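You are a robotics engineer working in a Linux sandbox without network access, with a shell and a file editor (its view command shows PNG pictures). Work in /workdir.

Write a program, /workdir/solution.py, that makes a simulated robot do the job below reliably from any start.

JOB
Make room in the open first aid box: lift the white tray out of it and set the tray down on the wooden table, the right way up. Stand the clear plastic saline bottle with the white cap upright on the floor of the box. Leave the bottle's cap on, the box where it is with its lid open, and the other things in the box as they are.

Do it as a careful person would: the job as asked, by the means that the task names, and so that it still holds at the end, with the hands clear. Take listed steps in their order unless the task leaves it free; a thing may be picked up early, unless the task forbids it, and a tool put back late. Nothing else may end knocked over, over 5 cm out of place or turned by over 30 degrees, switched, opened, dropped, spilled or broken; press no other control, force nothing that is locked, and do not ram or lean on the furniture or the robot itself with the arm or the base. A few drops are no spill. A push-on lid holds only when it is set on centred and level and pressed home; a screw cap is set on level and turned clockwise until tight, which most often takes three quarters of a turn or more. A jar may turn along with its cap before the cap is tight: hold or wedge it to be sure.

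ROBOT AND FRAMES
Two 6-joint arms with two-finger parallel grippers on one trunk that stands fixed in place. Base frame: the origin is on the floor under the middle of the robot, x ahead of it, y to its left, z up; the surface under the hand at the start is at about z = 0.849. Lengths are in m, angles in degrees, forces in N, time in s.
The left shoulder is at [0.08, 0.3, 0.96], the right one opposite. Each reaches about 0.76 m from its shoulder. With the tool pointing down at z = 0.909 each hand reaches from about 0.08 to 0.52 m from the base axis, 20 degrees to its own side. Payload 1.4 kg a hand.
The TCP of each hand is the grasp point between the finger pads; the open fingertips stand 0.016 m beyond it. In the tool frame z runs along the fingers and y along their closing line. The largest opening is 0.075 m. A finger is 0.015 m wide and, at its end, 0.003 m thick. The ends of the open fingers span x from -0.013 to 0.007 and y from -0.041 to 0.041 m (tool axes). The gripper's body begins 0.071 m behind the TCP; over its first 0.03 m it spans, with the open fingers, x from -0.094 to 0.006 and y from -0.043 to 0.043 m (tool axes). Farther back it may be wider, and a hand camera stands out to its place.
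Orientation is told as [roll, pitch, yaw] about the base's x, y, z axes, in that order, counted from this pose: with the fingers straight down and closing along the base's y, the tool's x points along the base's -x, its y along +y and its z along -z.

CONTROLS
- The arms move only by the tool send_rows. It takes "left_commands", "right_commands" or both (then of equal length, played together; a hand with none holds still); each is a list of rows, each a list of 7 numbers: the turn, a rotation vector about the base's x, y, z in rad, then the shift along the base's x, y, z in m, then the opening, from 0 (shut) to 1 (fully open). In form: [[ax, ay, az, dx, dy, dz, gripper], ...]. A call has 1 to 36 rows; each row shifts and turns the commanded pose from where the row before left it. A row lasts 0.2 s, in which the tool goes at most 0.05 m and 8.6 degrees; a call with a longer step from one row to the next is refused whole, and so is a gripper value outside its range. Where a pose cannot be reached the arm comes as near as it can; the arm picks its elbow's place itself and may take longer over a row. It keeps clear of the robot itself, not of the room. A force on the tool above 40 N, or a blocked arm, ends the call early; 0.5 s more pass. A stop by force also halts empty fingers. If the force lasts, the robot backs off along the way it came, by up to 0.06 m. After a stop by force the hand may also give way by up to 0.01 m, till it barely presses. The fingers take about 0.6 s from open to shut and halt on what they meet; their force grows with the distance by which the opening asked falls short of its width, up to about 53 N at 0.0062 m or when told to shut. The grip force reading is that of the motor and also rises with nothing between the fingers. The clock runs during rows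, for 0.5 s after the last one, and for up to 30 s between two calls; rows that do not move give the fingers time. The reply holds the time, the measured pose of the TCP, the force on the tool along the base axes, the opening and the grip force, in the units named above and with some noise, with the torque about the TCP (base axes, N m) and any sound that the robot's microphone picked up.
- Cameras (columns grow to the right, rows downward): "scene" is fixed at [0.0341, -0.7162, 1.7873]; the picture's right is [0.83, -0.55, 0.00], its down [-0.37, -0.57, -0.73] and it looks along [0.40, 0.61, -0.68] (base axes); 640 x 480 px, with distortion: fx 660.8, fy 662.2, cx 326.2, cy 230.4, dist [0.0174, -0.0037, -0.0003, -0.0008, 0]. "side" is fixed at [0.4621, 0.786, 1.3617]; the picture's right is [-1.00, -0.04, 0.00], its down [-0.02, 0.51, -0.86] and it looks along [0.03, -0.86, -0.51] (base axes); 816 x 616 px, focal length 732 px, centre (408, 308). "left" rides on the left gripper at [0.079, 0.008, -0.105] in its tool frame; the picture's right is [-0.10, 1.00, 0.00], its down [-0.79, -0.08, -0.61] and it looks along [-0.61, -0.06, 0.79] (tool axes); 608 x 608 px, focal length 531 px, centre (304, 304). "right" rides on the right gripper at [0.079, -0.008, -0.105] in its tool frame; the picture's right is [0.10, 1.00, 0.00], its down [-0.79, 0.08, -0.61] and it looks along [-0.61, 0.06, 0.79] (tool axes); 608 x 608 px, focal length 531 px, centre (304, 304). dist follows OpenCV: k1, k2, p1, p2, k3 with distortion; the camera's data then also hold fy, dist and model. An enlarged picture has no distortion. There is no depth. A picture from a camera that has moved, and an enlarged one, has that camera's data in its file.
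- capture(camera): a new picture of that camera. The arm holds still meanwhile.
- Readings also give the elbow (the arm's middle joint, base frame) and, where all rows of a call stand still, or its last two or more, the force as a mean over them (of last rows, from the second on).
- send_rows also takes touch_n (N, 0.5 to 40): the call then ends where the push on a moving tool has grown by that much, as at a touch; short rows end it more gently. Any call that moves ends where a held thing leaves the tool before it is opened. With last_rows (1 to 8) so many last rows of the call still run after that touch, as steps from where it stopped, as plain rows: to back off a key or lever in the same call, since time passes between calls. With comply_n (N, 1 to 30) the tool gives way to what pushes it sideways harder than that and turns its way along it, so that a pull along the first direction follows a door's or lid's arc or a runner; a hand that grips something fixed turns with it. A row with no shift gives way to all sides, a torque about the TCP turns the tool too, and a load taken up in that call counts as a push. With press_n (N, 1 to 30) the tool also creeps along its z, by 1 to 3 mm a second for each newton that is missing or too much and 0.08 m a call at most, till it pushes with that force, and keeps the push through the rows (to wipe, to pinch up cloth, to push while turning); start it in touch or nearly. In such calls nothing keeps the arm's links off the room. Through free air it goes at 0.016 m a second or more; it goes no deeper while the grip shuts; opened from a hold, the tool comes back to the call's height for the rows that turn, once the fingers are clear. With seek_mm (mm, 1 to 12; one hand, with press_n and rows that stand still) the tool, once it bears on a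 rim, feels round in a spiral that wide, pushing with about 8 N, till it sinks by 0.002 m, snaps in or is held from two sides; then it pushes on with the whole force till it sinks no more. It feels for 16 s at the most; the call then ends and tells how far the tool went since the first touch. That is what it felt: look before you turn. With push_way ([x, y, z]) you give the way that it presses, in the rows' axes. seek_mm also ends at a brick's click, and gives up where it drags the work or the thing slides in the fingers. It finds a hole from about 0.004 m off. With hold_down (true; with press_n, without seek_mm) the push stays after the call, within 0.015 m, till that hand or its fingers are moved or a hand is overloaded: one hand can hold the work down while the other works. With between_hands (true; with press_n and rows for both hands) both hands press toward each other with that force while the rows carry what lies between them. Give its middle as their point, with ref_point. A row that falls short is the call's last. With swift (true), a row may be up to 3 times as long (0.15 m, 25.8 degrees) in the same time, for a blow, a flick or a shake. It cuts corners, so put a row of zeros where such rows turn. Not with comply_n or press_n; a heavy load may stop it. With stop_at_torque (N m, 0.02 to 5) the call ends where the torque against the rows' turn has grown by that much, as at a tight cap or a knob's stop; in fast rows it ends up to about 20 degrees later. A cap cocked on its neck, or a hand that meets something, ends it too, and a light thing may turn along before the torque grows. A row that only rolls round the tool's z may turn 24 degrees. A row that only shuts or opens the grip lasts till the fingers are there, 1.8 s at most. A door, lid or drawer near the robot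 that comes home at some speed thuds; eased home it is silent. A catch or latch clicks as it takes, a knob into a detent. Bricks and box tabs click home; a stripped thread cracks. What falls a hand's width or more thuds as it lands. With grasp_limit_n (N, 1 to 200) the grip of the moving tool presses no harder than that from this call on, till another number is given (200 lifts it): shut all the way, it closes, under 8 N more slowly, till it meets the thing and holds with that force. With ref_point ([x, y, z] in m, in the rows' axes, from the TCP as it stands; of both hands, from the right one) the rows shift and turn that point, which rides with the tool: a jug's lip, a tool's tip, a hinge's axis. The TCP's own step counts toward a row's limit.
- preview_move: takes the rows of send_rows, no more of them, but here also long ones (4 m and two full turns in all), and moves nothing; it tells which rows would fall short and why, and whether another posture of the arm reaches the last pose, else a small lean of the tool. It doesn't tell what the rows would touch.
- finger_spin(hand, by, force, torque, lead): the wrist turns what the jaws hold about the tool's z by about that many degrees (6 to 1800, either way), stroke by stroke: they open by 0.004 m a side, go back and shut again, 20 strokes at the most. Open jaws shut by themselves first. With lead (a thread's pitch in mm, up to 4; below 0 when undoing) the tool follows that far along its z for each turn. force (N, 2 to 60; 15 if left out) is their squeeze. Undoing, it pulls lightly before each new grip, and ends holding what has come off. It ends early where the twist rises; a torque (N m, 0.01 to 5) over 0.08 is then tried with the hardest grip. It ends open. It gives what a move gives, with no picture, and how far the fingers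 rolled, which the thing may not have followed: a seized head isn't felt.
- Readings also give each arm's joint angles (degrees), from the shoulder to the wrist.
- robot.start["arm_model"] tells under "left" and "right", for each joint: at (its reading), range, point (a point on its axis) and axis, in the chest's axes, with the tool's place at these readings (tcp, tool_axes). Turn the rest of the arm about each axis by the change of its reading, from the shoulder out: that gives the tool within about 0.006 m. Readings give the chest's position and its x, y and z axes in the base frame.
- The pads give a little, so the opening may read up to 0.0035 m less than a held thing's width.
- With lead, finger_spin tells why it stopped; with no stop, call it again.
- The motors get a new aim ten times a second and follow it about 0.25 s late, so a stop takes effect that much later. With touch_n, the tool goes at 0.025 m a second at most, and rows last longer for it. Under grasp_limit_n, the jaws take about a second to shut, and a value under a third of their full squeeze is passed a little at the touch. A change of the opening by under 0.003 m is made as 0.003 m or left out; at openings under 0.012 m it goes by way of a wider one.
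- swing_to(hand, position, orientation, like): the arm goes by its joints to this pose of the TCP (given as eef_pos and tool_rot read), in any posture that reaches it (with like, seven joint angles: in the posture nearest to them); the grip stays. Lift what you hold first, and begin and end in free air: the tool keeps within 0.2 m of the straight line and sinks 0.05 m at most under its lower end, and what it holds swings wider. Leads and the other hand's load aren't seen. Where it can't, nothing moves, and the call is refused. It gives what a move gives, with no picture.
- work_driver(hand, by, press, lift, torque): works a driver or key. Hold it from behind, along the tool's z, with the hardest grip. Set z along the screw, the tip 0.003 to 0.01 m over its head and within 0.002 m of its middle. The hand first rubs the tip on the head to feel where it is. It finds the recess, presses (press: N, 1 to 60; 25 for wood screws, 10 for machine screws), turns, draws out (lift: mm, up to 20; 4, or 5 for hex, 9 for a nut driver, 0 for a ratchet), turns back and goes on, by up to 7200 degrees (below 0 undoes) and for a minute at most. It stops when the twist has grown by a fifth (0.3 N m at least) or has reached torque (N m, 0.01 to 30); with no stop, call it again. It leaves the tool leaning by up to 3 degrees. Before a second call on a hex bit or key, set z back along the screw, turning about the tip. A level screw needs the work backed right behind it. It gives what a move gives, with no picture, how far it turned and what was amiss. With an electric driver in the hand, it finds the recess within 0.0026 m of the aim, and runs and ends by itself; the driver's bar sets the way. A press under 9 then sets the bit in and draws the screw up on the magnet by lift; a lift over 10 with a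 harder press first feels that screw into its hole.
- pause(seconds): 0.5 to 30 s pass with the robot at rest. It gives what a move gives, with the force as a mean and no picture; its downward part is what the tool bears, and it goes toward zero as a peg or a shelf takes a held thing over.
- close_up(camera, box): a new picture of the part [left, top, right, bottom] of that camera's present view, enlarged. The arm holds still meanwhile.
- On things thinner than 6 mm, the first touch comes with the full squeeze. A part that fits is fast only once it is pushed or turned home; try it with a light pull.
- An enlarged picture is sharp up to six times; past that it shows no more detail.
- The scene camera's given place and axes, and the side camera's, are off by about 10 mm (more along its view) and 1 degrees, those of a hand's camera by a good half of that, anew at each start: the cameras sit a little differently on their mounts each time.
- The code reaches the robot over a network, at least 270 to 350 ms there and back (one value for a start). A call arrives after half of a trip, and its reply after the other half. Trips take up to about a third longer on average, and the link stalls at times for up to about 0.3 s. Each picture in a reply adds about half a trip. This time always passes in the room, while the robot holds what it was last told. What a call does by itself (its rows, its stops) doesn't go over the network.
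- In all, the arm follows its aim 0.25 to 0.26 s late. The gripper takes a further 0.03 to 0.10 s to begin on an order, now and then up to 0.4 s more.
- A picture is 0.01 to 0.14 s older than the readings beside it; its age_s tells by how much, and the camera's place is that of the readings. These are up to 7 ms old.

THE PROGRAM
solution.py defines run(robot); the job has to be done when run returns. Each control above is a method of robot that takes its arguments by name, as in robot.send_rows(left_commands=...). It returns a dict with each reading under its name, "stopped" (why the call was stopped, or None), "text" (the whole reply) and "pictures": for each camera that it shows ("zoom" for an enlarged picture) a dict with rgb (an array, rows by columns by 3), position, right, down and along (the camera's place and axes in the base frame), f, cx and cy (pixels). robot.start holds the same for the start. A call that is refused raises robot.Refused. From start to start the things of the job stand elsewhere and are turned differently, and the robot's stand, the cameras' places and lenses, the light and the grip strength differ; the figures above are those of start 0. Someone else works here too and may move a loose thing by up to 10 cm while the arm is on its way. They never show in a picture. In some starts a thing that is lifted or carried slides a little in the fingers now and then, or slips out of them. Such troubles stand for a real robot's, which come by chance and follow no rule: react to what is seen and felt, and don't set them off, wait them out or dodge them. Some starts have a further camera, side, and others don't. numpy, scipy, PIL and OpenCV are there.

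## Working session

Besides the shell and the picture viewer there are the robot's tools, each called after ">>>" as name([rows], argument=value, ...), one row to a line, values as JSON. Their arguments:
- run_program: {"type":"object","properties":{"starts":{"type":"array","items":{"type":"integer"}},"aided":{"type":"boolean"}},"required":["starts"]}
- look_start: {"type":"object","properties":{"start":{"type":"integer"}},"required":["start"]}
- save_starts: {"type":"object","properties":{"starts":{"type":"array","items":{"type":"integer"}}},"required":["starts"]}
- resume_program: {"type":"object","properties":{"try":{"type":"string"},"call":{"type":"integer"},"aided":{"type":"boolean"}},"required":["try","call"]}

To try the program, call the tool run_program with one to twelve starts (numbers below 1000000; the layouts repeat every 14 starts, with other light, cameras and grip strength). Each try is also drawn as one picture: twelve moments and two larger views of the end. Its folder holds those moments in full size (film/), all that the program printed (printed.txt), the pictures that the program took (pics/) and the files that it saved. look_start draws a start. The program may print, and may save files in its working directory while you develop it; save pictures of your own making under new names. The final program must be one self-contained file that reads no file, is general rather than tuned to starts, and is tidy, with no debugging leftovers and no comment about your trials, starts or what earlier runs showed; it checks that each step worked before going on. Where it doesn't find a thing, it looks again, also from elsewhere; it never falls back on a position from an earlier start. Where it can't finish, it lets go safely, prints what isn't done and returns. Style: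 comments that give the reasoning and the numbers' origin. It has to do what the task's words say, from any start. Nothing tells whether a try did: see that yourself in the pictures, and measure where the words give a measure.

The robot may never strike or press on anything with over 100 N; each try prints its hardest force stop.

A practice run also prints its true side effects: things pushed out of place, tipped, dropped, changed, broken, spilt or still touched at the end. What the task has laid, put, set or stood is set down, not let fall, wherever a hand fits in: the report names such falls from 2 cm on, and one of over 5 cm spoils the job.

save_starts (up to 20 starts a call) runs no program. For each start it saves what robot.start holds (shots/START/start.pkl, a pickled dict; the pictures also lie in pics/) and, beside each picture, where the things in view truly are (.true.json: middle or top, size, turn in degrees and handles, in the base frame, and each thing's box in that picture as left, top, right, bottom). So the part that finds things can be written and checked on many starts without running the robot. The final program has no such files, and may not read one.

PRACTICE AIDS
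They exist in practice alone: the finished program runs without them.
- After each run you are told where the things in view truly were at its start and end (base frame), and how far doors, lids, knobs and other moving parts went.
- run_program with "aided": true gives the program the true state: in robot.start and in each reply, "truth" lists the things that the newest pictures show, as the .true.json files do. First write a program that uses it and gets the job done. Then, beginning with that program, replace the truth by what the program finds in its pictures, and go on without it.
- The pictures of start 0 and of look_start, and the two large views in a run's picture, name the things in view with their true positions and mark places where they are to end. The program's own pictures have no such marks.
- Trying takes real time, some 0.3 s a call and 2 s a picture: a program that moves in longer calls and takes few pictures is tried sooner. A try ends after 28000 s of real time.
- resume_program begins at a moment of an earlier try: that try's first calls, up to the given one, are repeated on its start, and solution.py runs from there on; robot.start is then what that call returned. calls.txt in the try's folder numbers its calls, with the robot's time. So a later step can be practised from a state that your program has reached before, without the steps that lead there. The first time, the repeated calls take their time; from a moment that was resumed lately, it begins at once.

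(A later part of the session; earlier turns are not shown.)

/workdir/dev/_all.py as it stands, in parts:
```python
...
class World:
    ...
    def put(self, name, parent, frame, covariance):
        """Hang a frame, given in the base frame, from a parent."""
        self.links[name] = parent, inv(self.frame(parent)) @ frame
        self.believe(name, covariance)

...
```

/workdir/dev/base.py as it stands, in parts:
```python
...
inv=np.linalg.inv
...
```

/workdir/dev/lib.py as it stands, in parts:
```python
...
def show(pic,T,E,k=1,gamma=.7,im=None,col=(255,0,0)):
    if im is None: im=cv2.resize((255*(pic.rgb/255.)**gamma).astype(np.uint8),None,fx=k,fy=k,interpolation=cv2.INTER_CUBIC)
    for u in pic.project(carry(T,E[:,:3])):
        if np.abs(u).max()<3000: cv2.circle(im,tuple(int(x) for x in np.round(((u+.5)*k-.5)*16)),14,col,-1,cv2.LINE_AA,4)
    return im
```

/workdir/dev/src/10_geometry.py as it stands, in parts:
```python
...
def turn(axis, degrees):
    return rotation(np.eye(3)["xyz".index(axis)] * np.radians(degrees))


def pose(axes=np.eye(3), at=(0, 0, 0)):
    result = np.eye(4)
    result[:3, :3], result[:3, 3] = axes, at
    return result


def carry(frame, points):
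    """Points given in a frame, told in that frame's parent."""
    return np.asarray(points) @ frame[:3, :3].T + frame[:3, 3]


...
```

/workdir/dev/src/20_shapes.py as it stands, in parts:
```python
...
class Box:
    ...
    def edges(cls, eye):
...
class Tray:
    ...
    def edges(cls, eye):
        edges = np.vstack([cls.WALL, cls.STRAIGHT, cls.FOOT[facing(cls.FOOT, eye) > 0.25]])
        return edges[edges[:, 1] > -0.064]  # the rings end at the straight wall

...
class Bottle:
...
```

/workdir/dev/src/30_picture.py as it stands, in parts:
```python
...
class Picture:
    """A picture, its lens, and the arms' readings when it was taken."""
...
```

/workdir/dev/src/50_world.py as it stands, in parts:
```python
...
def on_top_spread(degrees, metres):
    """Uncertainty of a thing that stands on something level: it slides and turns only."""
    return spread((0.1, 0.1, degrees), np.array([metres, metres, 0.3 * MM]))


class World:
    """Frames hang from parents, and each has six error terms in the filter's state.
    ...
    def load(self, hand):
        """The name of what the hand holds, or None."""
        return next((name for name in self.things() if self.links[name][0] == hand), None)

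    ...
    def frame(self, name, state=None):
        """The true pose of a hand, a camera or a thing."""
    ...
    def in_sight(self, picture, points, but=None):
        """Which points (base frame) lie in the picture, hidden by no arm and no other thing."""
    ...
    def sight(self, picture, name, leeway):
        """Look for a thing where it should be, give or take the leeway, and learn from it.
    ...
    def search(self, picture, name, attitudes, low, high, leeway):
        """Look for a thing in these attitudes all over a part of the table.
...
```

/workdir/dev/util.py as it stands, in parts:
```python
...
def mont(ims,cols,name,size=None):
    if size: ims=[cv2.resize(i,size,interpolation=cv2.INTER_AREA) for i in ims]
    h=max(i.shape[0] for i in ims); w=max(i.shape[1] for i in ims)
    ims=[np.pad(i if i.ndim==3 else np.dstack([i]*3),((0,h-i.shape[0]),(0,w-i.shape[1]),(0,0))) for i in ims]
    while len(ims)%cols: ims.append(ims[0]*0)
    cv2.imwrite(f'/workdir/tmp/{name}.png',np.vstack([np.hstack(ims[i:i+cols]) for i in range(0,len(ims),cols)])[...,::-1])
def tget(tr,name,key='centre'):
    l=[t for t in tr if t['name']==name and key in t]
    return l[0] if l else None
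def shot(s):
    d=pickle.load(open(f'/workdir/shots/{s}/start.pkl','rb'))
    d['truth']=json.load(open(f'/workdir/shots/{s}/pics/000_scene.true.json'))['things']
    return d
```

```bash
cd /workdir/dev; cat src/50_world.py; cat lib.py t2.py util.py mv.py m1.py
```

```text
# ----------------------------------------------------------------------------
# What is where: one Kalman filter over the things, the cameras and the joints.
# ----------------------------------------------------------------------------

HANDS = ("left", "right")
TABLE_Z = 0.849  # about, says the task; the stand's height varies by a centimetre or so


def on_top_spread(degrees, metres):
    """Uncertainty of a thing that stands on something level: it slides and turns only."""
    return spread((0.1, 0.1, degrees), np.array([metres, metres, 0.3 * MM]))


class World:
    """Frames hang from parents, and each has six error terms in the filter's state.

    The box is rigid and stands level, so each sight of it tells where the camera
    truly is. That calibrates the cameras' mounts and the joints' offsets, and with
    them where the fingers truly are.
    """

    # Degrees: a joint's lasting offset, and its play and sag, which change with the
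    # posture. Together they make the 2 to 6 degrees that the task names.
    OFFSET = np.array([0.5, 0.6, 0.6, 2.0, 2.0, 2.0])
    PLAY = np.array([0.15, 0.15, 0.15, 0.3, 0.4, 0.4])
    SIGHT_NOISE = spread(0.15, 0.5 * MM)  # what the shapes themselves are off by
    # The least match that counts as seeing a thing, beyond that of its surroundings.
    SEEN = 0.22

    def __init__(self, start):
        self.arms = {hand: Arm(hand, start) for hand in HANDS}
        self.reading = start
        self.slots, self.links = {}, {}
        self.state, self.covariance = np.zeros(0), np.zeros((0, 0))
        self.put("table", None, pose(at=UP * TABLE_Z), spread(0, UP * 0.012))
        for hand in HANDS:
            self.believe(hand, np.diag(self.OFFSET ** 2))
            self.believe(f"{hand} play", np.diag(self.PLAY ** 2))
        for camera, data in start["pictures"].items():
            axes = Rotation.from_matrix(np.c_[data["right"], data["down"], data["along"]])
            # The task gives 1 degree and 10 mm, more along the view; half that on a hand.
            doubt = spread(1.0, np.array([8, 8, 16]) * MM) / (4 if camera in HANDS else 1)
            self.put(f"{camera} camera", camera if camera in HANDS else None,
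                     pose(axes.as_matrix(), data["position"]), doubt)

    # -- the filter

    def believe(self, name, covariance):
        """Start six error terms afresh."""
        if name not in self.slots:
            self.slots[name] = slice(len(self.state), len(self.state) + 6)
            self.state, self.covariance = np.pad(self.state, (0, 6)), np.pad(self.covariance, (0, 6))
        slot = self.slots[name]
        self.state[slot] = self.covariance[slot] = self.covariance[:, slot] = 0
        self.covariance[slot, slot] = covariance

    def put(self, name, parent, frame, covariance):
        """Hang a frame, given in the base frame, from a parent."""
        self.links[name] = parent, inv(self.frame(parent)) @ frame
        self.believe(name, covariance)

    def forget(self, name):
        self.links.pop(name, None)

    def things(self):
        return [name for name in SHAPES if name in self.links]

    def load(self, hand):
        """The name of what the hand holds, or None."""
        return next((name for name in self.things() if self.links[name][0] == hand), None)

    def joint_errors(self, hand, state=None):
        state = self.state if state is None else state
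        return state[self.slots[hand]] + state[self.slots[f"{hand} play"]]

    def joints(self, hand, state=None):
        """The true joint angles."""
        return self.arms[hand].read_joints(self.reading) + self.joint_errors(hand, state)

    def frame(self, name, state=None):
        """The true pose of a hand, a camera or a thing."""
        state = self.state if state is None else state
        if name is None:
            return np.eye(4)
        if name in HANDS:
            return self.arms[name].tool(self.joints(name, state))
        parent, nominal = self.links[name]
        return self.frame(parent, state) @ nominal @ twist(state[self.slots[name]])

    def follow(self, reading):
        """Take new readings. What is known of the play fades as the arm moves on."""
        for hand, arm in self.arms.items():
            kept = np.exp(-norm(arm.read_joints(reading) - arm.read_joints(self.reading)) / 80)
            slot = self.slots[f"{hand} play"]
            self.state[slot] *= kept
            self.covariance[slot] *= kept
            self.covariance[:, slot] *= kept
            self.covariance[slot, slot] += (1 - kept ** 2) * np.diag(self.PLAY ** 2)
        self.reading = reading

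    def predict(self, picture, name):
        """A frame as the camera should see it, and how that depends on the state."""
        def seen(state):
            return inv(self.frame(f"{picture.camera} camera", state)) @ self.frame(name, state)

        expected = seen(self.state)
        changes = inv(expected) @ np.array([seen(self.state + d)
                                            for d in np.eye(len(self.state)) * 1e-5])
        return expected, np.c_[rotation_vector(changes[:, :3, :3]), changes[:, :3, 3]].T / 1e-5

    def learn(self, name, slopes, information, evidence, leeway):
        """Update the state from a fit. If only a move of the thing explains it, allow that."""
        def solve(prior):
            found = np.linalg.solve(inv(prior) + information, evidence)
            return found, found @ evidence  # the latter is the drop in chi squared

        prior = slopes @ self.covariance @ slopes.T + self.SIGHT_NOISE
        if solve(prior + leeway)[1] - solve(prior)[1] > 25:  # five standard deviations
            self.covariance[self.slots[name], self.slots[name]] += leeway
            prior = slopes @ self.covariance @ slopes.T + self.SIGHT_NOISE
        gain = self.covariance @ slopes.T @ inv(prior)
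        self.state += gain @ solve(prior)[0]
        self.covariance -= gain @ (prior - inv(inv(prior) + information)) @ gain.T
        self.covariance = (self.covariance + self.covariance.T) / 2

    # -- what hides what

    def arm_balls(self, hand):
        arm = self.arms[hand]
        return arm.balls(self.joints(hand), arm.read_gap(self.reading))

    def hand_mask(self, picture):
        """The pixels of a hand camera's picture that show the hand itself."""
        hand = picture.camera
        tool = inv(self.frame(f"{hand} camera")) @ self.frame(hand)
        finger = np.vstack([[(6, 26, -70), (6, 23, -50)], FINGER, [(-90, 5, -62)]]) * MM
        finger += (0, self.arms[hand].read_gap(self.reading) / 2, 0)
        slide = np.array([(6, -90, -62), (6, 90, -62), (6, 90, -110), (6, -90, -110)]) * MM
        mask = np.zeros(picture.rgb.shape[:2], np.uint8)
        for corners in (finger, finger * (1, -1, 1), slide):
            cv2.fillPoly(mask, [np.rint(picture.project(carry(tool, corners))).astype(np.int32)], 1)
        return cv2.dilate(mask, np.ones((11, 11))) > 0

    def in_sight(self, picture, points, but=None):
        """Which points (base frame) lie in the picture, hidden by no arm and no other thing."""
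        camera = self.frame(f"{picture.camera} camera")
        local = carry(inv(camera), points)
        pixels = picture.project(local)
        shown = picture.contains(pixels) & (local[:, 2] > 0.03)
        if picture.camera in HANDS:
            columns, rows = np.rint(pixels[shown]).astype(int).T
            shown[shown] = ~self.hand_mask(picture)[rows, columns]
        lengths = norm(points - camera[:3, 3], axis=1, keepdims=True)
        rays = (points - camera[:3, 3]) / lengths
        for hand in set(HANDS) - {picture.camera}:
            balls = self.arm_balls(hand)
            centres = balls[:, :3] - camera[:3, 3]
            along = rays[shown] @ centres.T
            near = (centres ** 2).sum(1) - along ** 2 < (balls[:, 3] + 4 * MM) ** 2
            shown[shown] = ~np.any(near & (along > 0) & (along < lengths[shown]), axis=1)
        for name in set(self.things()) - {but}:
            # Walk up each line of sight, in steps finer than the box's wall is thick.
            walk = points[shown, None] - rays[shown, None] * np.arange(0.004, 0.22, 0.005)[:, None]
            depth = SHAPES[name].distance(carry(inv(self.frame(name)), walk))
            shown[shown] = np.all(depth > -0.5 * MM, axis=1)
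        return shown

    # -- seeing things

    def fit(self, picture, edges_at, expected, doubt, tries=5):
        """Match edges to a picture near an expected pose.

        Returns the match's quality, and its information matrix and vector for the twist
        from the expected pose; None if too little of the thing is in sight.
        """
        edges = edges_at(expected)
        if len(edges) < 30:
            return None
        # Poses drawn from the uncertainty are scored roughly; the best are refined.
        draws = np.random.default_rng(0).normal(size=(4000, 6)) @ np.linalg.cholesky(doubt).T
        draws *= np.linspace(0.2, 1.5, len(draws))[:, None]
        some = edges[::len(edges) // 150 + 1]
        moves = (Rotation.from_rotvec(draws[:, :3]).as_matrix() - np.eye(3)) @ some[:, :3].T
        moves = (moves.transpose(0, 2, 1) + draws[:, None, 3:]) @ expected[:3, :3].T
        order = np.argsort(-picture.coarse_scores(expected, some, moves))
        stiffness, fits = inv(doubt), []
        for first in [np.zeros(6), *draws[order[:tries]]]:
            frame = expected @ twist(first)
            for reaches in ((6, 5, 4, 4, 3, 3, 3), (2, 2, 2, 1.5, 1.5, 1.5, 1, 1, 1)):
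                shown = edges_at(frame)
                if len(shown) < max(20, len(edges) // 2):
                    break
                for reach in reaches:
                    information, pull = picture.pull(frame, shown, reach)
                    so_far = untwist(inv(expected) @ frame)
                    frame = frame @ twist(np.linalg.solve(information + stiffness,
                                                          pull - stiffness @ so_far))
            else:
                # A pose far out in the uncertainty has to match a little better.
                quality = picture.match(frame, shown) - 0.001 * so_far @ stiffness @ so_far
                fits.append((quality, information, information @ so_far + pull))
        return max(fits, key=lambda fit: fit[0], default=None)

    def fit_thing(self, picture, name, expected, doubt, tries=5):
        camera = self.frame(f"{picture.camera} camera")

        def edges_at(frame):
            edges = SHAPES[name].edges(inv(frame)[:3, 3])
            return edges[self.in_sight(picture, carry(camera @ frame, edges[:, :3]), name)]

        return self.fit(picture, edges_at, expected, doubt, tries)

    def sight(self, picture, name, leeway):
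        """Look for a thing where it should be, give or take the leeway, and learn from it.

        True if it is seen, False if it isn't there, None if the picture can't tell.
        """
        expected, slopes = self.predict(picture, name)
        doubt = slopes @ self.covariance @ slopes.T + self.SIGHT_NOISE + leeway
        fit = self.fit_thing(picture, name, expected, doubt)
        if fit is None:
            return None
        if fit[0] >= self.SEEN:
            self.learn(name, slopes, *fit[1:], leeway)
        return fit[0] >= self.SEEN

    def sight_fingers(self, picture):
        """The fingers in a hand's own picture tell how its camera sits on the hand."""
        hand = picture.camera
        edges = finger_edges(self.arms[hand].read_gap(self.reading))
        expected, slopes = self.predict(picture, hand)
        fit = self.fit(picture,
                       lambda frame: edges[picture.contains(picture.outline(frame, edges)[0])],
                       expected, slopes @ self.covariance @ slopes.T + self.SIGHT_NOISE)
        if fit is None or fit[0] < 0.5:  # black fingers stand out far better than white things
            return False
        self.learn(hand, slopes, *fit[1:], leeway=0)
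        return True

    def search(self, picture, name, attitudes, low, high, leeway):
        """Look for a thing in these attitudes all over a part of the table.

        Returns the best match's quality and the pose (base frame) near which it lies.
        """
        shape, tile, pitch = SHAPES[name], 0.08, 0.005
        camera, table = self.frame(f"{picture.camera} camera"), self.frame("table")
        ticks = np.arange(-tile / 2, tile / 2, pitch)
        shifts = np.array([(x, y, 0) for x, y in product(ticks, ticks)])
        moves, guesses = (shifts @ camera[:3, :3])[:, None], []
        tiles = (np.arange(a + tile / 2, b + tile / 2, tile) for a, b in zip(low, high))
        for x, y in product(*tiles):
            best = (0, None)
            for attitude in attitudes:
                place = table @ shifted(attitude, (x, y, 0))
                frame = inv(camera) @ place
                if picture.contains(picture.project(carry(frame, shape.MIDDLE) + moves)).any():
                    edges = shape.edges(inv(frame)[:3, 3])
                    scores = picture.coarse_scores(frame, edges[::len(edges) // 130 + 1], moves)
                    if scores.max() > best[0]:
                        best = scores.max(), shifted(place, shifts[scores.argmax()])
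            if best[0]:
                guesses.append(best)
        found = (0, None)
        for _, place in sorted(guesses, key=lambda guess: -guess[0])[:8]:
            self.put(name, "table", place, leeway)
            expected, slopes = self.predict(picture, name)
            fit = self.fit_thing(picture, name, expected,
                                 slopes @ self.covariance @ slopes.T + self.SIGHT_NOISE, 2)
            if fit and fit[0] > found[0] and self.colourless(picture, name):
                found = fit[0], place
        self.forget(name)
        return found

    def colourless(self, picture, name):
        """The saline bottle is clear above its label; a brown one or bare wood is not."""
        if name != "bottle":
            return True
        frame = inv(self.frame(f"{picture.camera} camera")) @ self.frame(name)
        red, _, blue = picture.colours(carry(frame, np.linspace(0.08, 0.115, 8)[:, None] * UP)).T
        return np.median(red / blue) < 1.3


import glob,pickle,time,sys
_src=''.join(open(f).read() for f in sorted(glob.glob('/workdir/dev/src/*.py')))
open('/workdir/dev/_all.py','w').write(_src)
from _all import *
import _all
from util import calls,mont,tget,shot,tool_of,cam_of
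from m1 import boxT
def show(pic,T,E,k=1,gamma=.7,im=None,col=(255,0,0)):
    if im is None: im=cv2.resize((255*(pic.rgb/255.)**gamma).astype(np.uint8),None,fx=k,fy=k,interpolation=cv2.INTER_CUBIC)
    for u in pic.project(carry(T,E[:,:3])):
        if np.abs(u).max()<3000: cv2.circle(im,tuple(int(x) for x in np.round(((u+.5)*k-.5)*16)),14,col,-1,cv2.LINE_AA,4)
    return im
from lib import *
for s in range(int(sys.argv[1]),int(sys.argv[2])):
    d=shot(s); w=World(d); t=time.time(); o=f'{s} '
    for h in HANDS: o+=str(w.sight_fingers(Picture(h,d['pictures'][h],d)))[0]
    pic=Picture('scene',d['pictures']['scene'],d)
    q,T=w.search(pic,'box',[pose(turn('z',a)) for a in range(-42,43,6)],(.3,-.45),(.8,.5),on_top_spread(3,.005))
    w.put('box','table',T,on_top_spread(4,.03)); r=w.sight(pic,'box',0); B=boxT(d['truth'])
    o+=f' box {q:.2f} {r} {((w.frame("box")-B)[:3,3]*1e3).round()} {time.time()-t:.1f}s'
    q,T=w.search(pic,'bottle',[pose()],(.25,-.55),(.8,.5),on_top_spread(.1,.005)); b=tget(d['truth'],'clear saline bottle')
    o+=f' bottle {q:.2f} {((T[:2,3]-b["centre"][:2])*1e3).round() if b and T is not None else None} {time.time()-t:.1f}s'
    print(o,flush=True)
from base import *
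import glob,json,os
def calls(d): return [pickle.load(open(f,'rb')) for f in sorted(glob.glob(d+'/c*.pkl'))]
def mont(ims,cols,name,size=None):
    if size: ims=[cv2.resize(i,size,interpolation=cv2.INTER_AREA) for i in ims]
    h=max(i.shape[0] for i in ims); w=max(i.shape[1] for i in ims)
    ims=[np.pad(i if i.ndim==3 else np.dstack([i]*3),((0,h-i.shape[0]),(0,w-i.shape[1]),(0,0))) for i in ims]
    while len(ims)%cols: ims.append(ims[0]*0)
    cv2.imwrite(f'/workdir/tmp/{name}.png',np.vstack([np.hstack(ims[i:i+cols]) for i in range(0,len(ims),cols)])[...,::-1])
def tget(tr,name,key='centre'):
    l=[t for t in tr if t['name']==name and key in t]
    return l[0] if l else None
def shot(s):
    d=pickle.load(open(f'/workdir/shots/{s}/start.pkl','rb'))
    d['truth']=json.load(open(f'/workdir/shots/{s}/pics/000_scene.true.json'))['things']
    return d

class Log:
    def __init__(s,robot): s.r=robot; s.n=0; s.last=robot.start; s.start=robot.start; s.Refused=robot.Refused; s.save('start',{},robot.start)
    def save(s,name,kw,r):
        pickle.dump((name,kw,r),open(f'c{s.n:03d}.pkl','wb')); s.n+=1
    def __getattr__(s,name):
        def f(**kw):
            t=time.time(); r=getattr(s.r,name)(**kw); s.save(name,kw,r)
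            if 'left_eef_pos' in r: s.last=r
            print(f'[{s.n-1}]',name,r.get('time'),r.get('stopped'),list(r.get('pictures',{})))
            return r
        return f
class Arm:
    def __init__(s,robot,h):
        s.r=robot; s.h=h; s.K=Kin(robot.start,h); s.cmd=tool_of(robot.start,h); s.g=1.0
        s.M=inv(s.cmd)@cam_of(robot.start['pictures'][h])
    def T(s): return tool_of(s.r.last,s.h)
    def send(s,Ts,**kw):
        rows=[]
        for T in Ts:
            dr=vrot(T[:3,:3]@s.cmd[:3,:3].T); dp=T[:3,3]-s.cmd[:3,3]
            n=int(max(1,np.ceil(np.linalg.norm(dr)/0.12),np.ceil(np.linalg.norm(dp)/0.03)))
            rows+=[[*map(float,dr/n),*map(float,dp/n),s.g]]*n; s.cmd=T
        for i in range(0,len(rows),36):
            r=s.r.send_rows(**{s.h+'_commands':rows[i:i+36]},**kw)
        T=s.T(); print('   off',(T[:3,3]-s.cmd[:3,3])*1000,np.degrees(vrot(T[:3,:3]@s.cmd[:3,:3].T)),'q',q_of(r,s.h),'F',r[s.h+'_wrist_force'],r[s.h+'_finger_gap'],r[s.h+'_gripper_force'])
        return r
    def joint(s,q):
        q0=s.K.ik(s.cmd); n=int(np.ceil(np.abs(q-q0).max()/4))+1
        return s.send([s.K.fk(q0+(q-q0)*k/n) for k in range(1,n+1)])
    def line(s,T,step=0.02,**kw):
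        A=s.cmd; dr=vrot(T[:3,:3]@A[:3,:3].T); dp=T[:3,3]-A[:3,3]
        n=int(max(1,np.ceil(np.linalg.norm(dr)/0.1),np.ceil(np.linalg.norm(dp)/step)))
        return s.send([pose(rotv(dr*k/n)@A[:3,:3],A[:3,3]+dp*k/n) for k in range(1,n+1)],**kw)
HANDPTS=np.array([[x,y,z] for x,z in ((0,0.016),(-0.094,-0.071),(-0.094,-0.1),(0.01,-0.1),(-0.13,-0.15),(-0.13,-0.2)) for y in (-0.055,0.055)]+[[0.1,0,-0.1],[0.08,0,-0.09]])
def truth(r,name,key='centre'): return [t for t in r['truth'] if t['name']==name and key in t][0]
from util import *
def rrect(a,b,r,z,step=0.006):
    pts=[];tan=[]
    for k,(sx,sy) in enumerate(((1,1),(-1,1),(-1,-1),(1,-1))):
        c=np.array([sx*(a-r),sy*(b-r)])
        for t in (np.arange(8)+.5)/8:
            an=(k+t)*np.pi/2; pts.append([*(c+r*np.array([np.cos(an),np.sin(an)])),z]); tan.append([-np.sin(an),np.cos(an),0])
        an=(k+1)*np.pi/2; p=c+r*np.array([np.cos(an),np.sin(an)]); d=np.array([-np.sin(an),np.cos(an)]); L=2*((a,b)[k%2]-r); n=(12,28)[k%2]
        for t in (np.arange(n)+.5)/n: pts.append([*(p+d*L*t),z]); tan.append([*d,0])
    return np.array(pts),np.array(tan)
def seg(a,b,n=20):
    a=np.array(a,float);b=np.array(b,float);t=(np.arange(n)+.5)[:,None]/n
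    return a+(b-a)*t,np.tile((b-a)/np.linalg.norm(b-a),(n,1))
def model():
    L=[rrect(.0845,.1375,.042,.118),rrect(.063,.116,.022,0.0),rrect(.072,.125,.03,.092)]
    P,T=rrect(.074,.1285,.033,.123); m=P[:,1]>0.002; L.append((P[m],T[m]))
    L+=[seg([-.074,.0015,.123],[.074,.0015,.123]),seg([-.073,.035,.121],[.073,.035,.121]),seg([0,.035,.121],[0,.127,.121])]
    return np.vstack([l[0] for l in L]),np.vstack([l[1] for l in L])
def boxT(tr):
    t=tget(tr,'first aid box'); R=Rz(t['yaw']+90)
    return pose(R,np.array([*t['centre'][:2],t['foot_top_z'][0]])-R@[0.003,0,0])
def draw(p,Tc,P,col=(255,0,0),im=None,k=1):
    if im is None: im=cv2.resize(np.clip(p['rgb']*1.3,0,255).astype(np.uint8),None,fx=k,fy=k,interpolation=cv2.INTER_CUBIC)
    ok=app(inv(Tc),P)[:,2]>0.01
    for u in project(p,Tc,P[ok]):
        if np.abs(u).max()<3000: cv2.circle(im,tuple(int(x) for x in np.round(((u+.5)*k-.5)*16)),14,col,-1,cv2.LINE_AA,4)
    return im
if __name__=='__main__':
    C=calls('../runs/002_start5'); B=boxT(C[0][2]['truth']); P,T=model()
    ps=[list(r['pictures'].values())[0] for n,k,r in C if n in('capture','close_up')]
    mont([draw(p,cam_of(p),app(B,P)) for p in [ps[i] for i in (0,4,5,9,17,21)]],3,'a')
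```

View /workdir/start0/pics/000_scene.png

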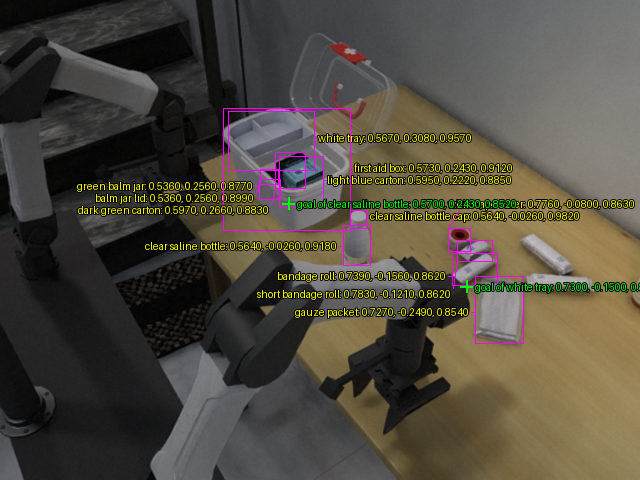

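View /workdir/start0/pics/000_side.png

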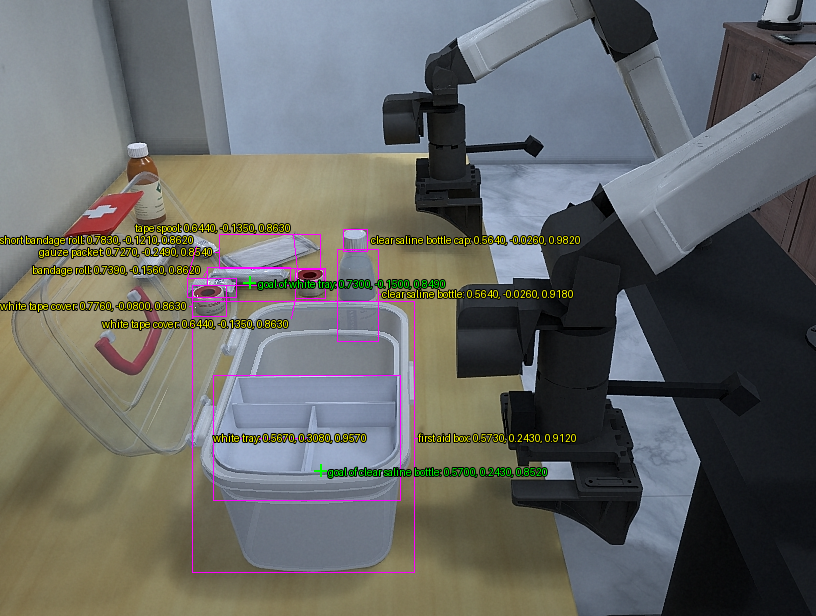

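```bash
cd /workdir; cat solution.py | head -120; ls runs runs/*; cat dev/base.py; python3 - <<'E'
import json
d=json.load(open('/workdir/shots/0/pics/000_scene.true.json'))
for t in d['things']: print(t)
E
```

```text
import pickle, time
import cv2
import numpy as np
from scipy.spatial.transform import Rotation as Rot
np.set_printoptions(precision=4,suppress=True,linewidth=170)
DOWN = np.diag([-1.0, 1.0, -1.0])
def rotv(v): return Rot.from_rotvec(v).as_matrix()
def vrot(R): return Rot.from_matrix(R).as_rotvec()
def Rz(a): return rotv([0,0,np.radians(a)])
def Ry(a): return rotv([0,np.radians(a),0])
def Rx(a): return rotv([np.radians(a),0,0])
def pose(R=None,t=(0,0,0)):
    T=np.eye(4)
    if R is not None: T[:3,:3]=R
    T[:3,3]=t; return T
inv=np.linalg.inv
def app(T,P): return np.asarray(P)@T[:3,:3].T+T[:3,3]
def toolR(yaw,tilt): return Rz(yaw)@Ry(-tilt)@DOWN
class Kin:
    def __init__(s,start,hand):
        m=start['arm_model'][hand]; k=[0,1,3,4,5,6]
        s.at=np.array(m['at'])[k]; s.rng=np.array(m['range'])[k]
        c=np.array([0,0,0.96])
        s.pt=np.array(m['point'])[k]+c; s.ax=np.array(m['axis'])[k]; s.ax/=np.linalg.norm(s.ax,axis=1)[:,None]
        s.T0=pose(Rot.from_matrix(np.array(m['tool_axes']).T).as_matrix(),np.array(m['tcp'])+c)
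        s.sg=1 if hand=='left' else -1
    def frames(s,q):
        T=np.eye(4); out=[]
        for p,a,d in zip(s.pt,s.ax,np.radians(np.asarray(q)-s.at)):
            r=cv2.Rodrigues(a*d)[0]; T=T@pose(r,p-r@p); out.append(T)
        return out
    def fk(s,q): return s.frames(q)[-1]@s.T0
    def ik(s,T):
        R=T[:3,:3]; W=app(T,[-0.044,0,-0.1663])-[s.pt[0,0],s.pt[0,1],0.96]
        a=np.arctan2(W[1],W[0]); L=Rz(-np.degrees(a))@R; r=np.hypot(W[0],W[1])-0.02
        z=L[:,2]; side=np.arcsin(np.clip(z[1],-1,1)); tilt=np.arctan2(z[0],-z[2])
        M=(Ry(-np.degrees(tilt))@Rx(np.degrees(side))).T@L@DOWN; roll=np.arctan2(M[1,0],M[0,0])
        x,h=r-0.074*np.sin(tilt),W[2]+0.074*np.cos(tilt)
        l1,l2=0.264,np.hypot(0.245,0.06); d=np.hypot(x,h)
        c=(d*d-l1*l1-l2*l2)/(2*l1*l2)
        if abs(c)>1: return None
        e=np.arccos(c); q2=np.arctan2(x,h)-np.arctan2(l2*np.sin(e),l1+l2*c); q3=e+np.arctan2(0.06,0.245)
        q=np.degrees([-s.sg*a,q2,q3,np.pi-tilt-q2-q3,np.pi/2+s.sg*side,s.sg*roll])
        return q
    def margin(s,q): return -99 if q is None else min((q-s.rng[:,0]).min(),(s.rng[:,1]-q).min())
def tool_of(r,h): return pose(Rot.from_euler('xyz',r[h+'_tool_rot'],degrees=True).as_matrix()@DOWN,r[h+'_eef_pos'])
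def q_of(r,h): return np.array(r[h+'_joint angles'])[[0,1,3,4,5,6]]
def cam_of(p): return pose(Rot.from_matrix(np.array([p['right'],p['down'],p['along']]).T).as_matrix(),p['position'])
def project(p,Tc,P):
    X=app(inv(Tc),P); x=X[...,0]/X[...,2]; y=X[...,1]/X[...,2]
    if p.get('dist') is not None:
        k1,k2,p1,p2,k3=p['dist']; r=x*x+y*y; g=1+k1*r+k2*r*r+k3*r**3
        x,y=x*g+2*p1*x*y+p2*(r+2*x*x),y*g+p1*(r+2*y*y)+2*p2*x*y
    return np.stack([p['f']*x+p['cx']-.5,p.get('fy',p['f'])*y+p['cy']-.5],-1)

class Log:
    def __init__(s,robot): s.r=robot; s.n=0; s.last=robot.start; s.start=robot.start; s.Refused=robot.Refused; s.save('start',{},robot.start)
    def save(s,name,kw,r):
        pickle.dump((name,kw,r),open(f'c{s.n:03d}.pkl','wb')); s.n+=1
    def __getattr__(s,name):
        def f(**kw):
            t=time.time(); r=getattr(s.r,name)(**kw); s.save(name,kw,r)
            if 'left_eef_pos' in r: s.last=r
            print(f'[{s.n-1}]',name,r.get('time'),r.get('stopped'),list(r.get('pictures',{})))
            return r
        return f
class Arm:
    def __init__(s,robot,h):
        s.r=robot; s.h=h; s.K=Kin(robot.start,h); s.cmd=tool_of(robot.start,h); s.g=1.0
        s.M=inv(s.cmd)@cam_of(robot.start['pictures'][h])
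    def T(s): return tool_of(s.r.last,s.h)
    def send(s,Ts,**kw):
        rows=[]
        for T in Ts:
            dr=vrot(T[:3,:3]@s.cmd[:3,:3].T); dp=T[:3,3]-s.cmd[:3,3]
            n=int(max(1,np.ceil(np.linalg.norm(dr)/0.12),np.ceil(np.linalg.norm(dp)/0.03)))
            rows+=[[*map(float,dr/n),*map(float,dp/n),s.g]]*n; s.cmd=T
        for i in range(0,len(rows),36):
            r=s.r.send_rows(**{s.h+'_commands':rows[i:i+36]},**kw)
        T=s.T(); print('   off',(T[:3,3]-s.cmd[:3,3])*1000,np.degrees(vrot(T[:3,:3]@s.cmd[:3,:3].T)),'q',q_of(r,s.h),'F',r[s.h+'_wrist_force'],r[s.h+'_finger_gap'],r[s.h+'_gripper_force'])
        return r
    def joint(s,q):
        q0=s.K.ik(s.cmd); n=int(np.ceil(np.abs(q-q0).max()/4))+1
        return s.send([s.K.fk(q0+(q-q0)*k/n) for k in range(1,n+1)])
    def line(s,T,step=0.02,**kw):
        A=s.cmd; dr=vrot(T[:3,:3]@A[:3,:3].T); dp=T[:3,3]-A[:3,3]
        n=int(max(1,np.ceil(np.linalg.norm(dr)/0.1),np.ceil(np.linalg.norm(dp)/step)))
        return s.send([pose(rotv(dr*k/n)@A[:3,:3],A[:3,3]+dp*k/n) for k in range(1,n+1)],**kw)
HANDPTS=np.array([[x,y,z] for x,z in ((0,0.016),(-0.094,-0.071),(-0.094,-0.1),(0.01,-0.1),(-0.13,-0.15),(-0.13,-0.2)) for y in (-0.055,0.055)]+[[0.1,0,-0.1],[0.08,0,-0.09]])
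def truth(r,name,key='centre'): return [t for t in r['truth'] if t['name']==name and key in t][0]

def run(robot):
    robot=Log(robot)
    arms=[Arm(robot,h) for h in ('left','right')]
    for cam in ('scene','side'):
      for a in arms:
        p=robot.start['pictures'][cam]
        c=app(a.cmd,[-0.01,0,-0.08]); u=project(p,cam_of(p),c); w=p['f']*0.13/np.linalg.norm(c-p['position'])
        H,W=p['rgb'].shape[:2]
        try: r=robot.close_up(camera=cam,box=[int(max(0,u[0]-w)),int(max(0,u[1]-w)),int(min(W,u[0]+w)),int(min(H,u[1]+w))])
        except robot.Refused as e: print(e)
    for a in arms:
        for g in (1,.75,.5,.25,0.05,0):
            a.g=g; a.send([a.cmd]*4); robot.capture(camera=a.h)
runs:
002_start5
003_start0
003_start5

runs/002_start5:
c000.pkl
c001.pkl
c002.pkl
c003.pkl
c004.pkl
c005.pkl
c006.pkl
c007.pkl
c008.pkl
c009.pkl
c010.pkl
c011.pkl
c012.pkl
c013.pkl
c014.pkl
c015.pkl
c016.pkl
c017.pkl
c018.pkl
c019.pkl
c020.pkl
c021.pkl
c022.pkl
c023.pkl
c024.pkl
c025.pkl
c026.pkl
c027.pkl
c028.pkl
c029.pkl
c030.pkl
c031.pkl
c032.pkl
c033.pkl
c034.pkl
c035.pkl
c036.pkl
c037.pkl
c038.pkl
c039.pkl
c040.pkl
c041.pkl
c042.pkl
c043.pkl
c044.pkl
c045.pkl
c046.pkl
c047.pkl
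c048.pkl
c049.pkl
c050.pkl
c051.pkl
c052.pkl
c053.pkl
c054.pkl
c055.pkl
c056.pkl
c057.pkl
c058.pkl
c059.pkl
c060.pkl
c061.pkl
c062.pkl
c063.pkl
c064.pkl
c065.pkl
c066.pkl
c067.pkl
c068.pkl
c069.pkl
c070.pkl
calls.txt
film
film.png
pics
printed.txt
solution.py

runs/003_start0:
c000.pkl
c001.pkl
c002.pkl
c003.pkl
c004.pkl
c005.pkl
c006.pkl
c007.pkl
c008.pkl
c009.pkl
c010.pkl
c011.pkl
c012.pkl
c013.pkl
c014.pkl
c015.pkl
c016.pkl
c017.pkl
c018.pkl
c019.pkl
c020.pkl
c021.pkl
c022.pkl
c023.pkl
c024.pkl
c025.pkl
c026.pkl
c027.pkl
c028.pkl
calls.txt
film
film.png
pics
printed.txt
solution.py

runs/003_start5:
c000.pkl
c001.pkl
c002.pkl
c003.pkl
c004.pkl
c005.pkl
c006.pkl
c007.pkl
c008.pkl
c009.pkl
c010.pkl
c011.pkl
c012.pkl
c013.pkl
c014.pkl
c015.pkl
c016.pkl
c017.pkl
c018.pkl
c019.pkl
c020.pkl
c021.pkl
c022.pkl
c023.pkl
c024.pkl
c025.pkl
c026.pkl
c027.pkl
c028.pkl
calls.txt
film
film.png
pics
printed.txt
solution.py
import pickle, time
import cv2
import numpy as np
from scipy.spatial.transform import Rotation as Rot
np.set_printoptions(precision=4,suppress=True,linewidth=170)
DOWN = np.diag([-1.0, 1.0, -1.0])
def rotv(v): return Rot.from_rotvec(v).as_matrix()
def vrot(R): return Rot.from_matrix(R).as_rotvec()
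def Rz(a): return rotv([0,0,np.radians(a)])
def Ry(a): return rotv([0,np.radians(a),0])
def Rx(a): return rotv([np.radians(a),0,0])
def pose(R=None,t=(0,0,0)):
    T=np.eye(4)
    if R is not None: T[:3,:3]=R
    T[:3,3]=t; return T
inv=np.linalg.inv
def app(T,P): return np.asarray(P)@T[:3,:3].T+T[:3,3]
def toolR(yaw,tilt): return Rz(yaw)@Ry(-tilt)@DOWN
class Kin:
    def __init__(s,start,hand):
        m=start['arm_model'][hand]; k=[0,1,3,4,5,6]
        s.at=np.array(m['at'])[k]; s.rng=np.array(m['range'])[k]
        c=np.array([0,0,0.96])
        s.pt=np.array(m['point'])[k]+c; s.ax=np.array(m['axis'])[k]; s.ax/=np.linalg.norm(s.ax,axis=1)[:,None]
        s.T0=pose(Rot.from_matrix(np.array(m['tool_axes']).T).as_matrix(),np.array(m['tcp'])+c)
        s.sg=1 if hand=='left' else -1
    def frames(s,q):
        T=np.eye(4); out=[]
        for p,a,d in zip(s.pt,s.ax,np.radians(np.asarray(q)-s.at)):
            r=cv2.Rodrigues(a*d)[0]; T=T@pose(r,p-r@p); out.append(T)
        return out
    def fk(s,q): return s.frames(q)[-1]@s.T0
    def ik(s,T):
        R=T[:3,:3]; W=app(T,[-0.044,0,-0.1663])-[s.pt[0,0],s.pt[0,1],0.96]
        a=np.arctan2(W[1],W[0]); L=Rz(-np.degrees(a))@R; r=np.hypot(W[0],W[1])-0.02
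        z=L[:,2]; side=np.arcsin(np.clip(z[1],-1,1)); tilt=np.arctan2(z[0],-z[2])
        M=(Ry(-np.degrees(tilt))@Rx(np.degrees(side))).T@L@DOWN; roll=np.arctan2(M[1,0],M[0,0])
        x,h=r-0.074*np.sin(tilt),W[2]+0.074*np.cos(tilt)
        l1,l2=0.264,np.hypot(0.245,0.06); d=np.hypot(x,h)
        c=(d*d-l1*l1-l2*l2)/(2*l1*l2)
        if abs(c)>1: return None
        e=np.arccos(c); q2=np.arctan2(x,h)-np.arctan2(l2*np.sin(e),l1+l2*c); q3=e+np.arctan2(0.06,0.245)
        q=np.degrees([-s.sg*a,q2,q3,np.pi-tilt-q2-q3,np.pi/2+s.sg*side,s.sg*roll])
        return q
    def margin(s,q): return -99 if q is None else min((q-s.rng[:,0]).min(),(s.rng[:,1]-q).min())
def tool_of(r,h): return pose(Rot.from_euler('xyz',r[h+'_tool_rot'],degrees=True).as_matrix()@DOWN,r[h+'_eef_pos'])
def q_of(r,h): return np.array(r[h+'_joint angles'])[[0,1,3,4,5,6]]
def cam_of(p): return pose(Rot.from_matrix(np.array([p['right'],p['down'],p['along']]).T).as_matrix(),p['position'])
def project(p,Tc,P):
    X=app(inv(Tc),P); x=X[...,0]/X[...,2]; y=X[...,1]/X[...,2]
    if p.get('dist') is not None:
        k1,k2,p1,p2,k3=p['dist']; r=x*x+y*y; g=1+k1*r+k2*r*r+k3*r**3
        x,y=x*g+2*p1*x*y+p2*(r+2*x*x),y*g+p1*(r+2*y*y)+2*p2*x*y
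    return np.stack([p['f']*x+p['cx']-.5,p.get('fy',p['f'])*y+p['cy']-.5],-1)
{'name': 'white tray', 'centre': [0.567, 0.308, 0.957], 'size': [0.127, 0.148, 0.031], 'yaw': -87.0, 'tilt': 0, 'foot_top_z': [0.941, 0.972], 'box': [228, 111, 314, 170]}
{'name': 'wooden table', 'top': [0.73, -0.15, 0.849], 'size': [1.2, 0.71], 'yaw': -87.0}
{'name': 'clear saline bottle', 'centre': [0.564, -0.026, 0.918], 'size': [0.049, 0.049, 0.138], 'yaw': -137.0, 'tilt': 0, 'foot_top_z': [0.849, 0.987], 'box': [343, 225, 370, 265]}
{'name': 'first aid box', 'top': [0.57, 0.243, 0.852], 'size': [0.222, 0.116], 'yaw': -87.0}
{'name': 'green balm jar', 'centre': [0.536, 0.256, 0.877], 'size': [0.043, 0.043, 0.05], 'yaw': -67.0, 'tilt': 0, 'foot_top_z': [0.852, 0.902], 'box': [259, 179, 280, 199]}
{'name': 'balm jar lid', 'centre': [0.536, 0.256, 0.899], 'size': [0.036, 0.036, 0.013], 'yaw': -67.0, 'tilt': 0, 'foot_top_z': [0.893, 0.906], 'box': [260, 169, 278, 184]}
{'name': 'first aid box', 'centre': [0.573, 0.243, 0.912], 'size': [0.275, 0.182, 0.126], 'yaw': -87.0, 'tilt': 0, 'foot_top_z': [0.849, 0.975], 'box': [223, 108, 350, 230]}
{'name': 'dark green carton', 'centre': [0.597, 0.266, 0.883], 'size': [0.022, 0.066, 0.062], 'yaw': -86.0, 'tilt': 0, 'foot_top_z': [0.852, 0.914], 'box': [275, 152, 305, 188]}
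{'name': 'white tape cover', 'centre': [0.644, -0.135, 0.863], 'size': [0.042, 0.042, 0.027], 'yaw': -67.0, 'tilt': 0, 'foot_top_z': [0.85, 0.876]}
{'name': 'tape spool', 'centre': [0.644, -0.135, 0.863], 'size': [0.037, 0.037, 0.027], 'yaw': -67.0, 'tilt': 0, 'foot_top_z': [0.849, 0.876]}
{'name': 'light blue carton', 'centre': [0.595, 0.222, 0.885], 'size': [0.062, 0.07, 0.066], 'yaw': -86.0, 'tilt': 0, 'foot_top_z': [0.852, 0.918], 'box': [279, 156, 323, 206]}
{'name': 'gauze packet', 'centre': [0.727, -0.249, 0.854], 'corners': [[0.8, -0.229, 0.855], [0.754, -0.178, 0.855], [0.652, -0.268, 0.855], [0.699, -0.321, 0.855]], 'top_z': 0.862, 'box': [475, 276, 523, 343]}
{'name': 'clear saline bottle cap', 'centre': [0.564, -0.026, 0.982], 'size': [0.028, 0.028, 0.017], 'yaw': -137.0, 'tilt': 0, 'foot_top_z': [0.974, 0.991], 'box': [350, 210, 366, 228]}
{'name': 'bandage roll', 'centre': [0.739, -0.156, 0.862], 'corners': [[0.791, -0.159, 0.867], [0.79, -0.144, 0.856], [0.687, -0.153, 0.856], [0.689, -0.167, 0.867]], 'top_z': 0.873, 'box': [452, 253, 497, 285]}
{'name': 'short bandage roll', 'centre': [0.783, -0.121, 0.862], 'corners': [[0.805, -0.106, 0.86], [0.762, -0.107, 0.859], [0.763, -0.131, 0.863], [0.804, -0.132, 0.863]], 'top_z': 0.874, 'box': [457, 240, 492, 261]}
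{'name': 'white tape cover', 'centre': [0.776, -0.08, 0.863], 'size': [0.042, 0.042, 0.027], 'yaw': -137.0, 'tilt': 0, 'foot_top_z': [0.85, 0.876], 'box': [448, 228, 470, 251]}
```

```bash
cd /workdir/dev; export OMP_NUM_THREADS=1 OPENBLAS_NUM_THREADS=1; cat > t3.py <<'E'
from lib import *
ims=[]
for s in (2,11,13,15,23,27):
    d=shot(s); w=World(d)
    pic=Picture('scene',d['pictures']['scene'],d)
    q,T=w.search(pic,'box',[pose(turn('z',a)) for a in range(-42,43,6)],(.3,-.45),(.8,.5),on_top_spread(3,.005))
    w.put('box','table',T,on_top_spread(4,.03)); r=w.sight(pic,'box',0)
    q,T=w.search(pic,'bottle',[pose()],(.25,-.55),(.8,.5),on_top_spread(.1,.005)); b=tget(d['truth'],'clear saline bottle')
    F=inv(w.frame('scene camera'))@T; E=Bottle.edges(inv(F)[:3,3]); v=w.in_sight(pic,carry(T,E[:,:3]),'bottle')
    print(s,q,T[:3,3],len(E),v.sum(),b['centre'])
    ims.append(show(pic,F,E[v]))
mont(ims,3,'a')
E
python3 t3.py
```

```text
2 0.4668724810800363 [0.255  0.555  0.8572] 199 53 [0.408, -0.022, 0.923]
11 0.4576896550181877 [0.325  0.485  0.8474] 200 30 [0.392, -0.172, 0.924]
13 0.5285864312772102 [ 0.485  -0.33    0.8482] 200 82 [0.359, -0.054, 0.921]
15 0.46671320202082694 [ 0.495  -0.315   0.8542] 199 87 [0.353, -0.207, 0.921]
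23 0.5766541957122453 [ 0.325  -0.55    0.8434] 201 41 [0.379, -0.021, 0.922]
27 0.6531985664632213 [ 0.49   -0.355   0.8515] 199 64 [0.359, -0.054, 0.921]
```

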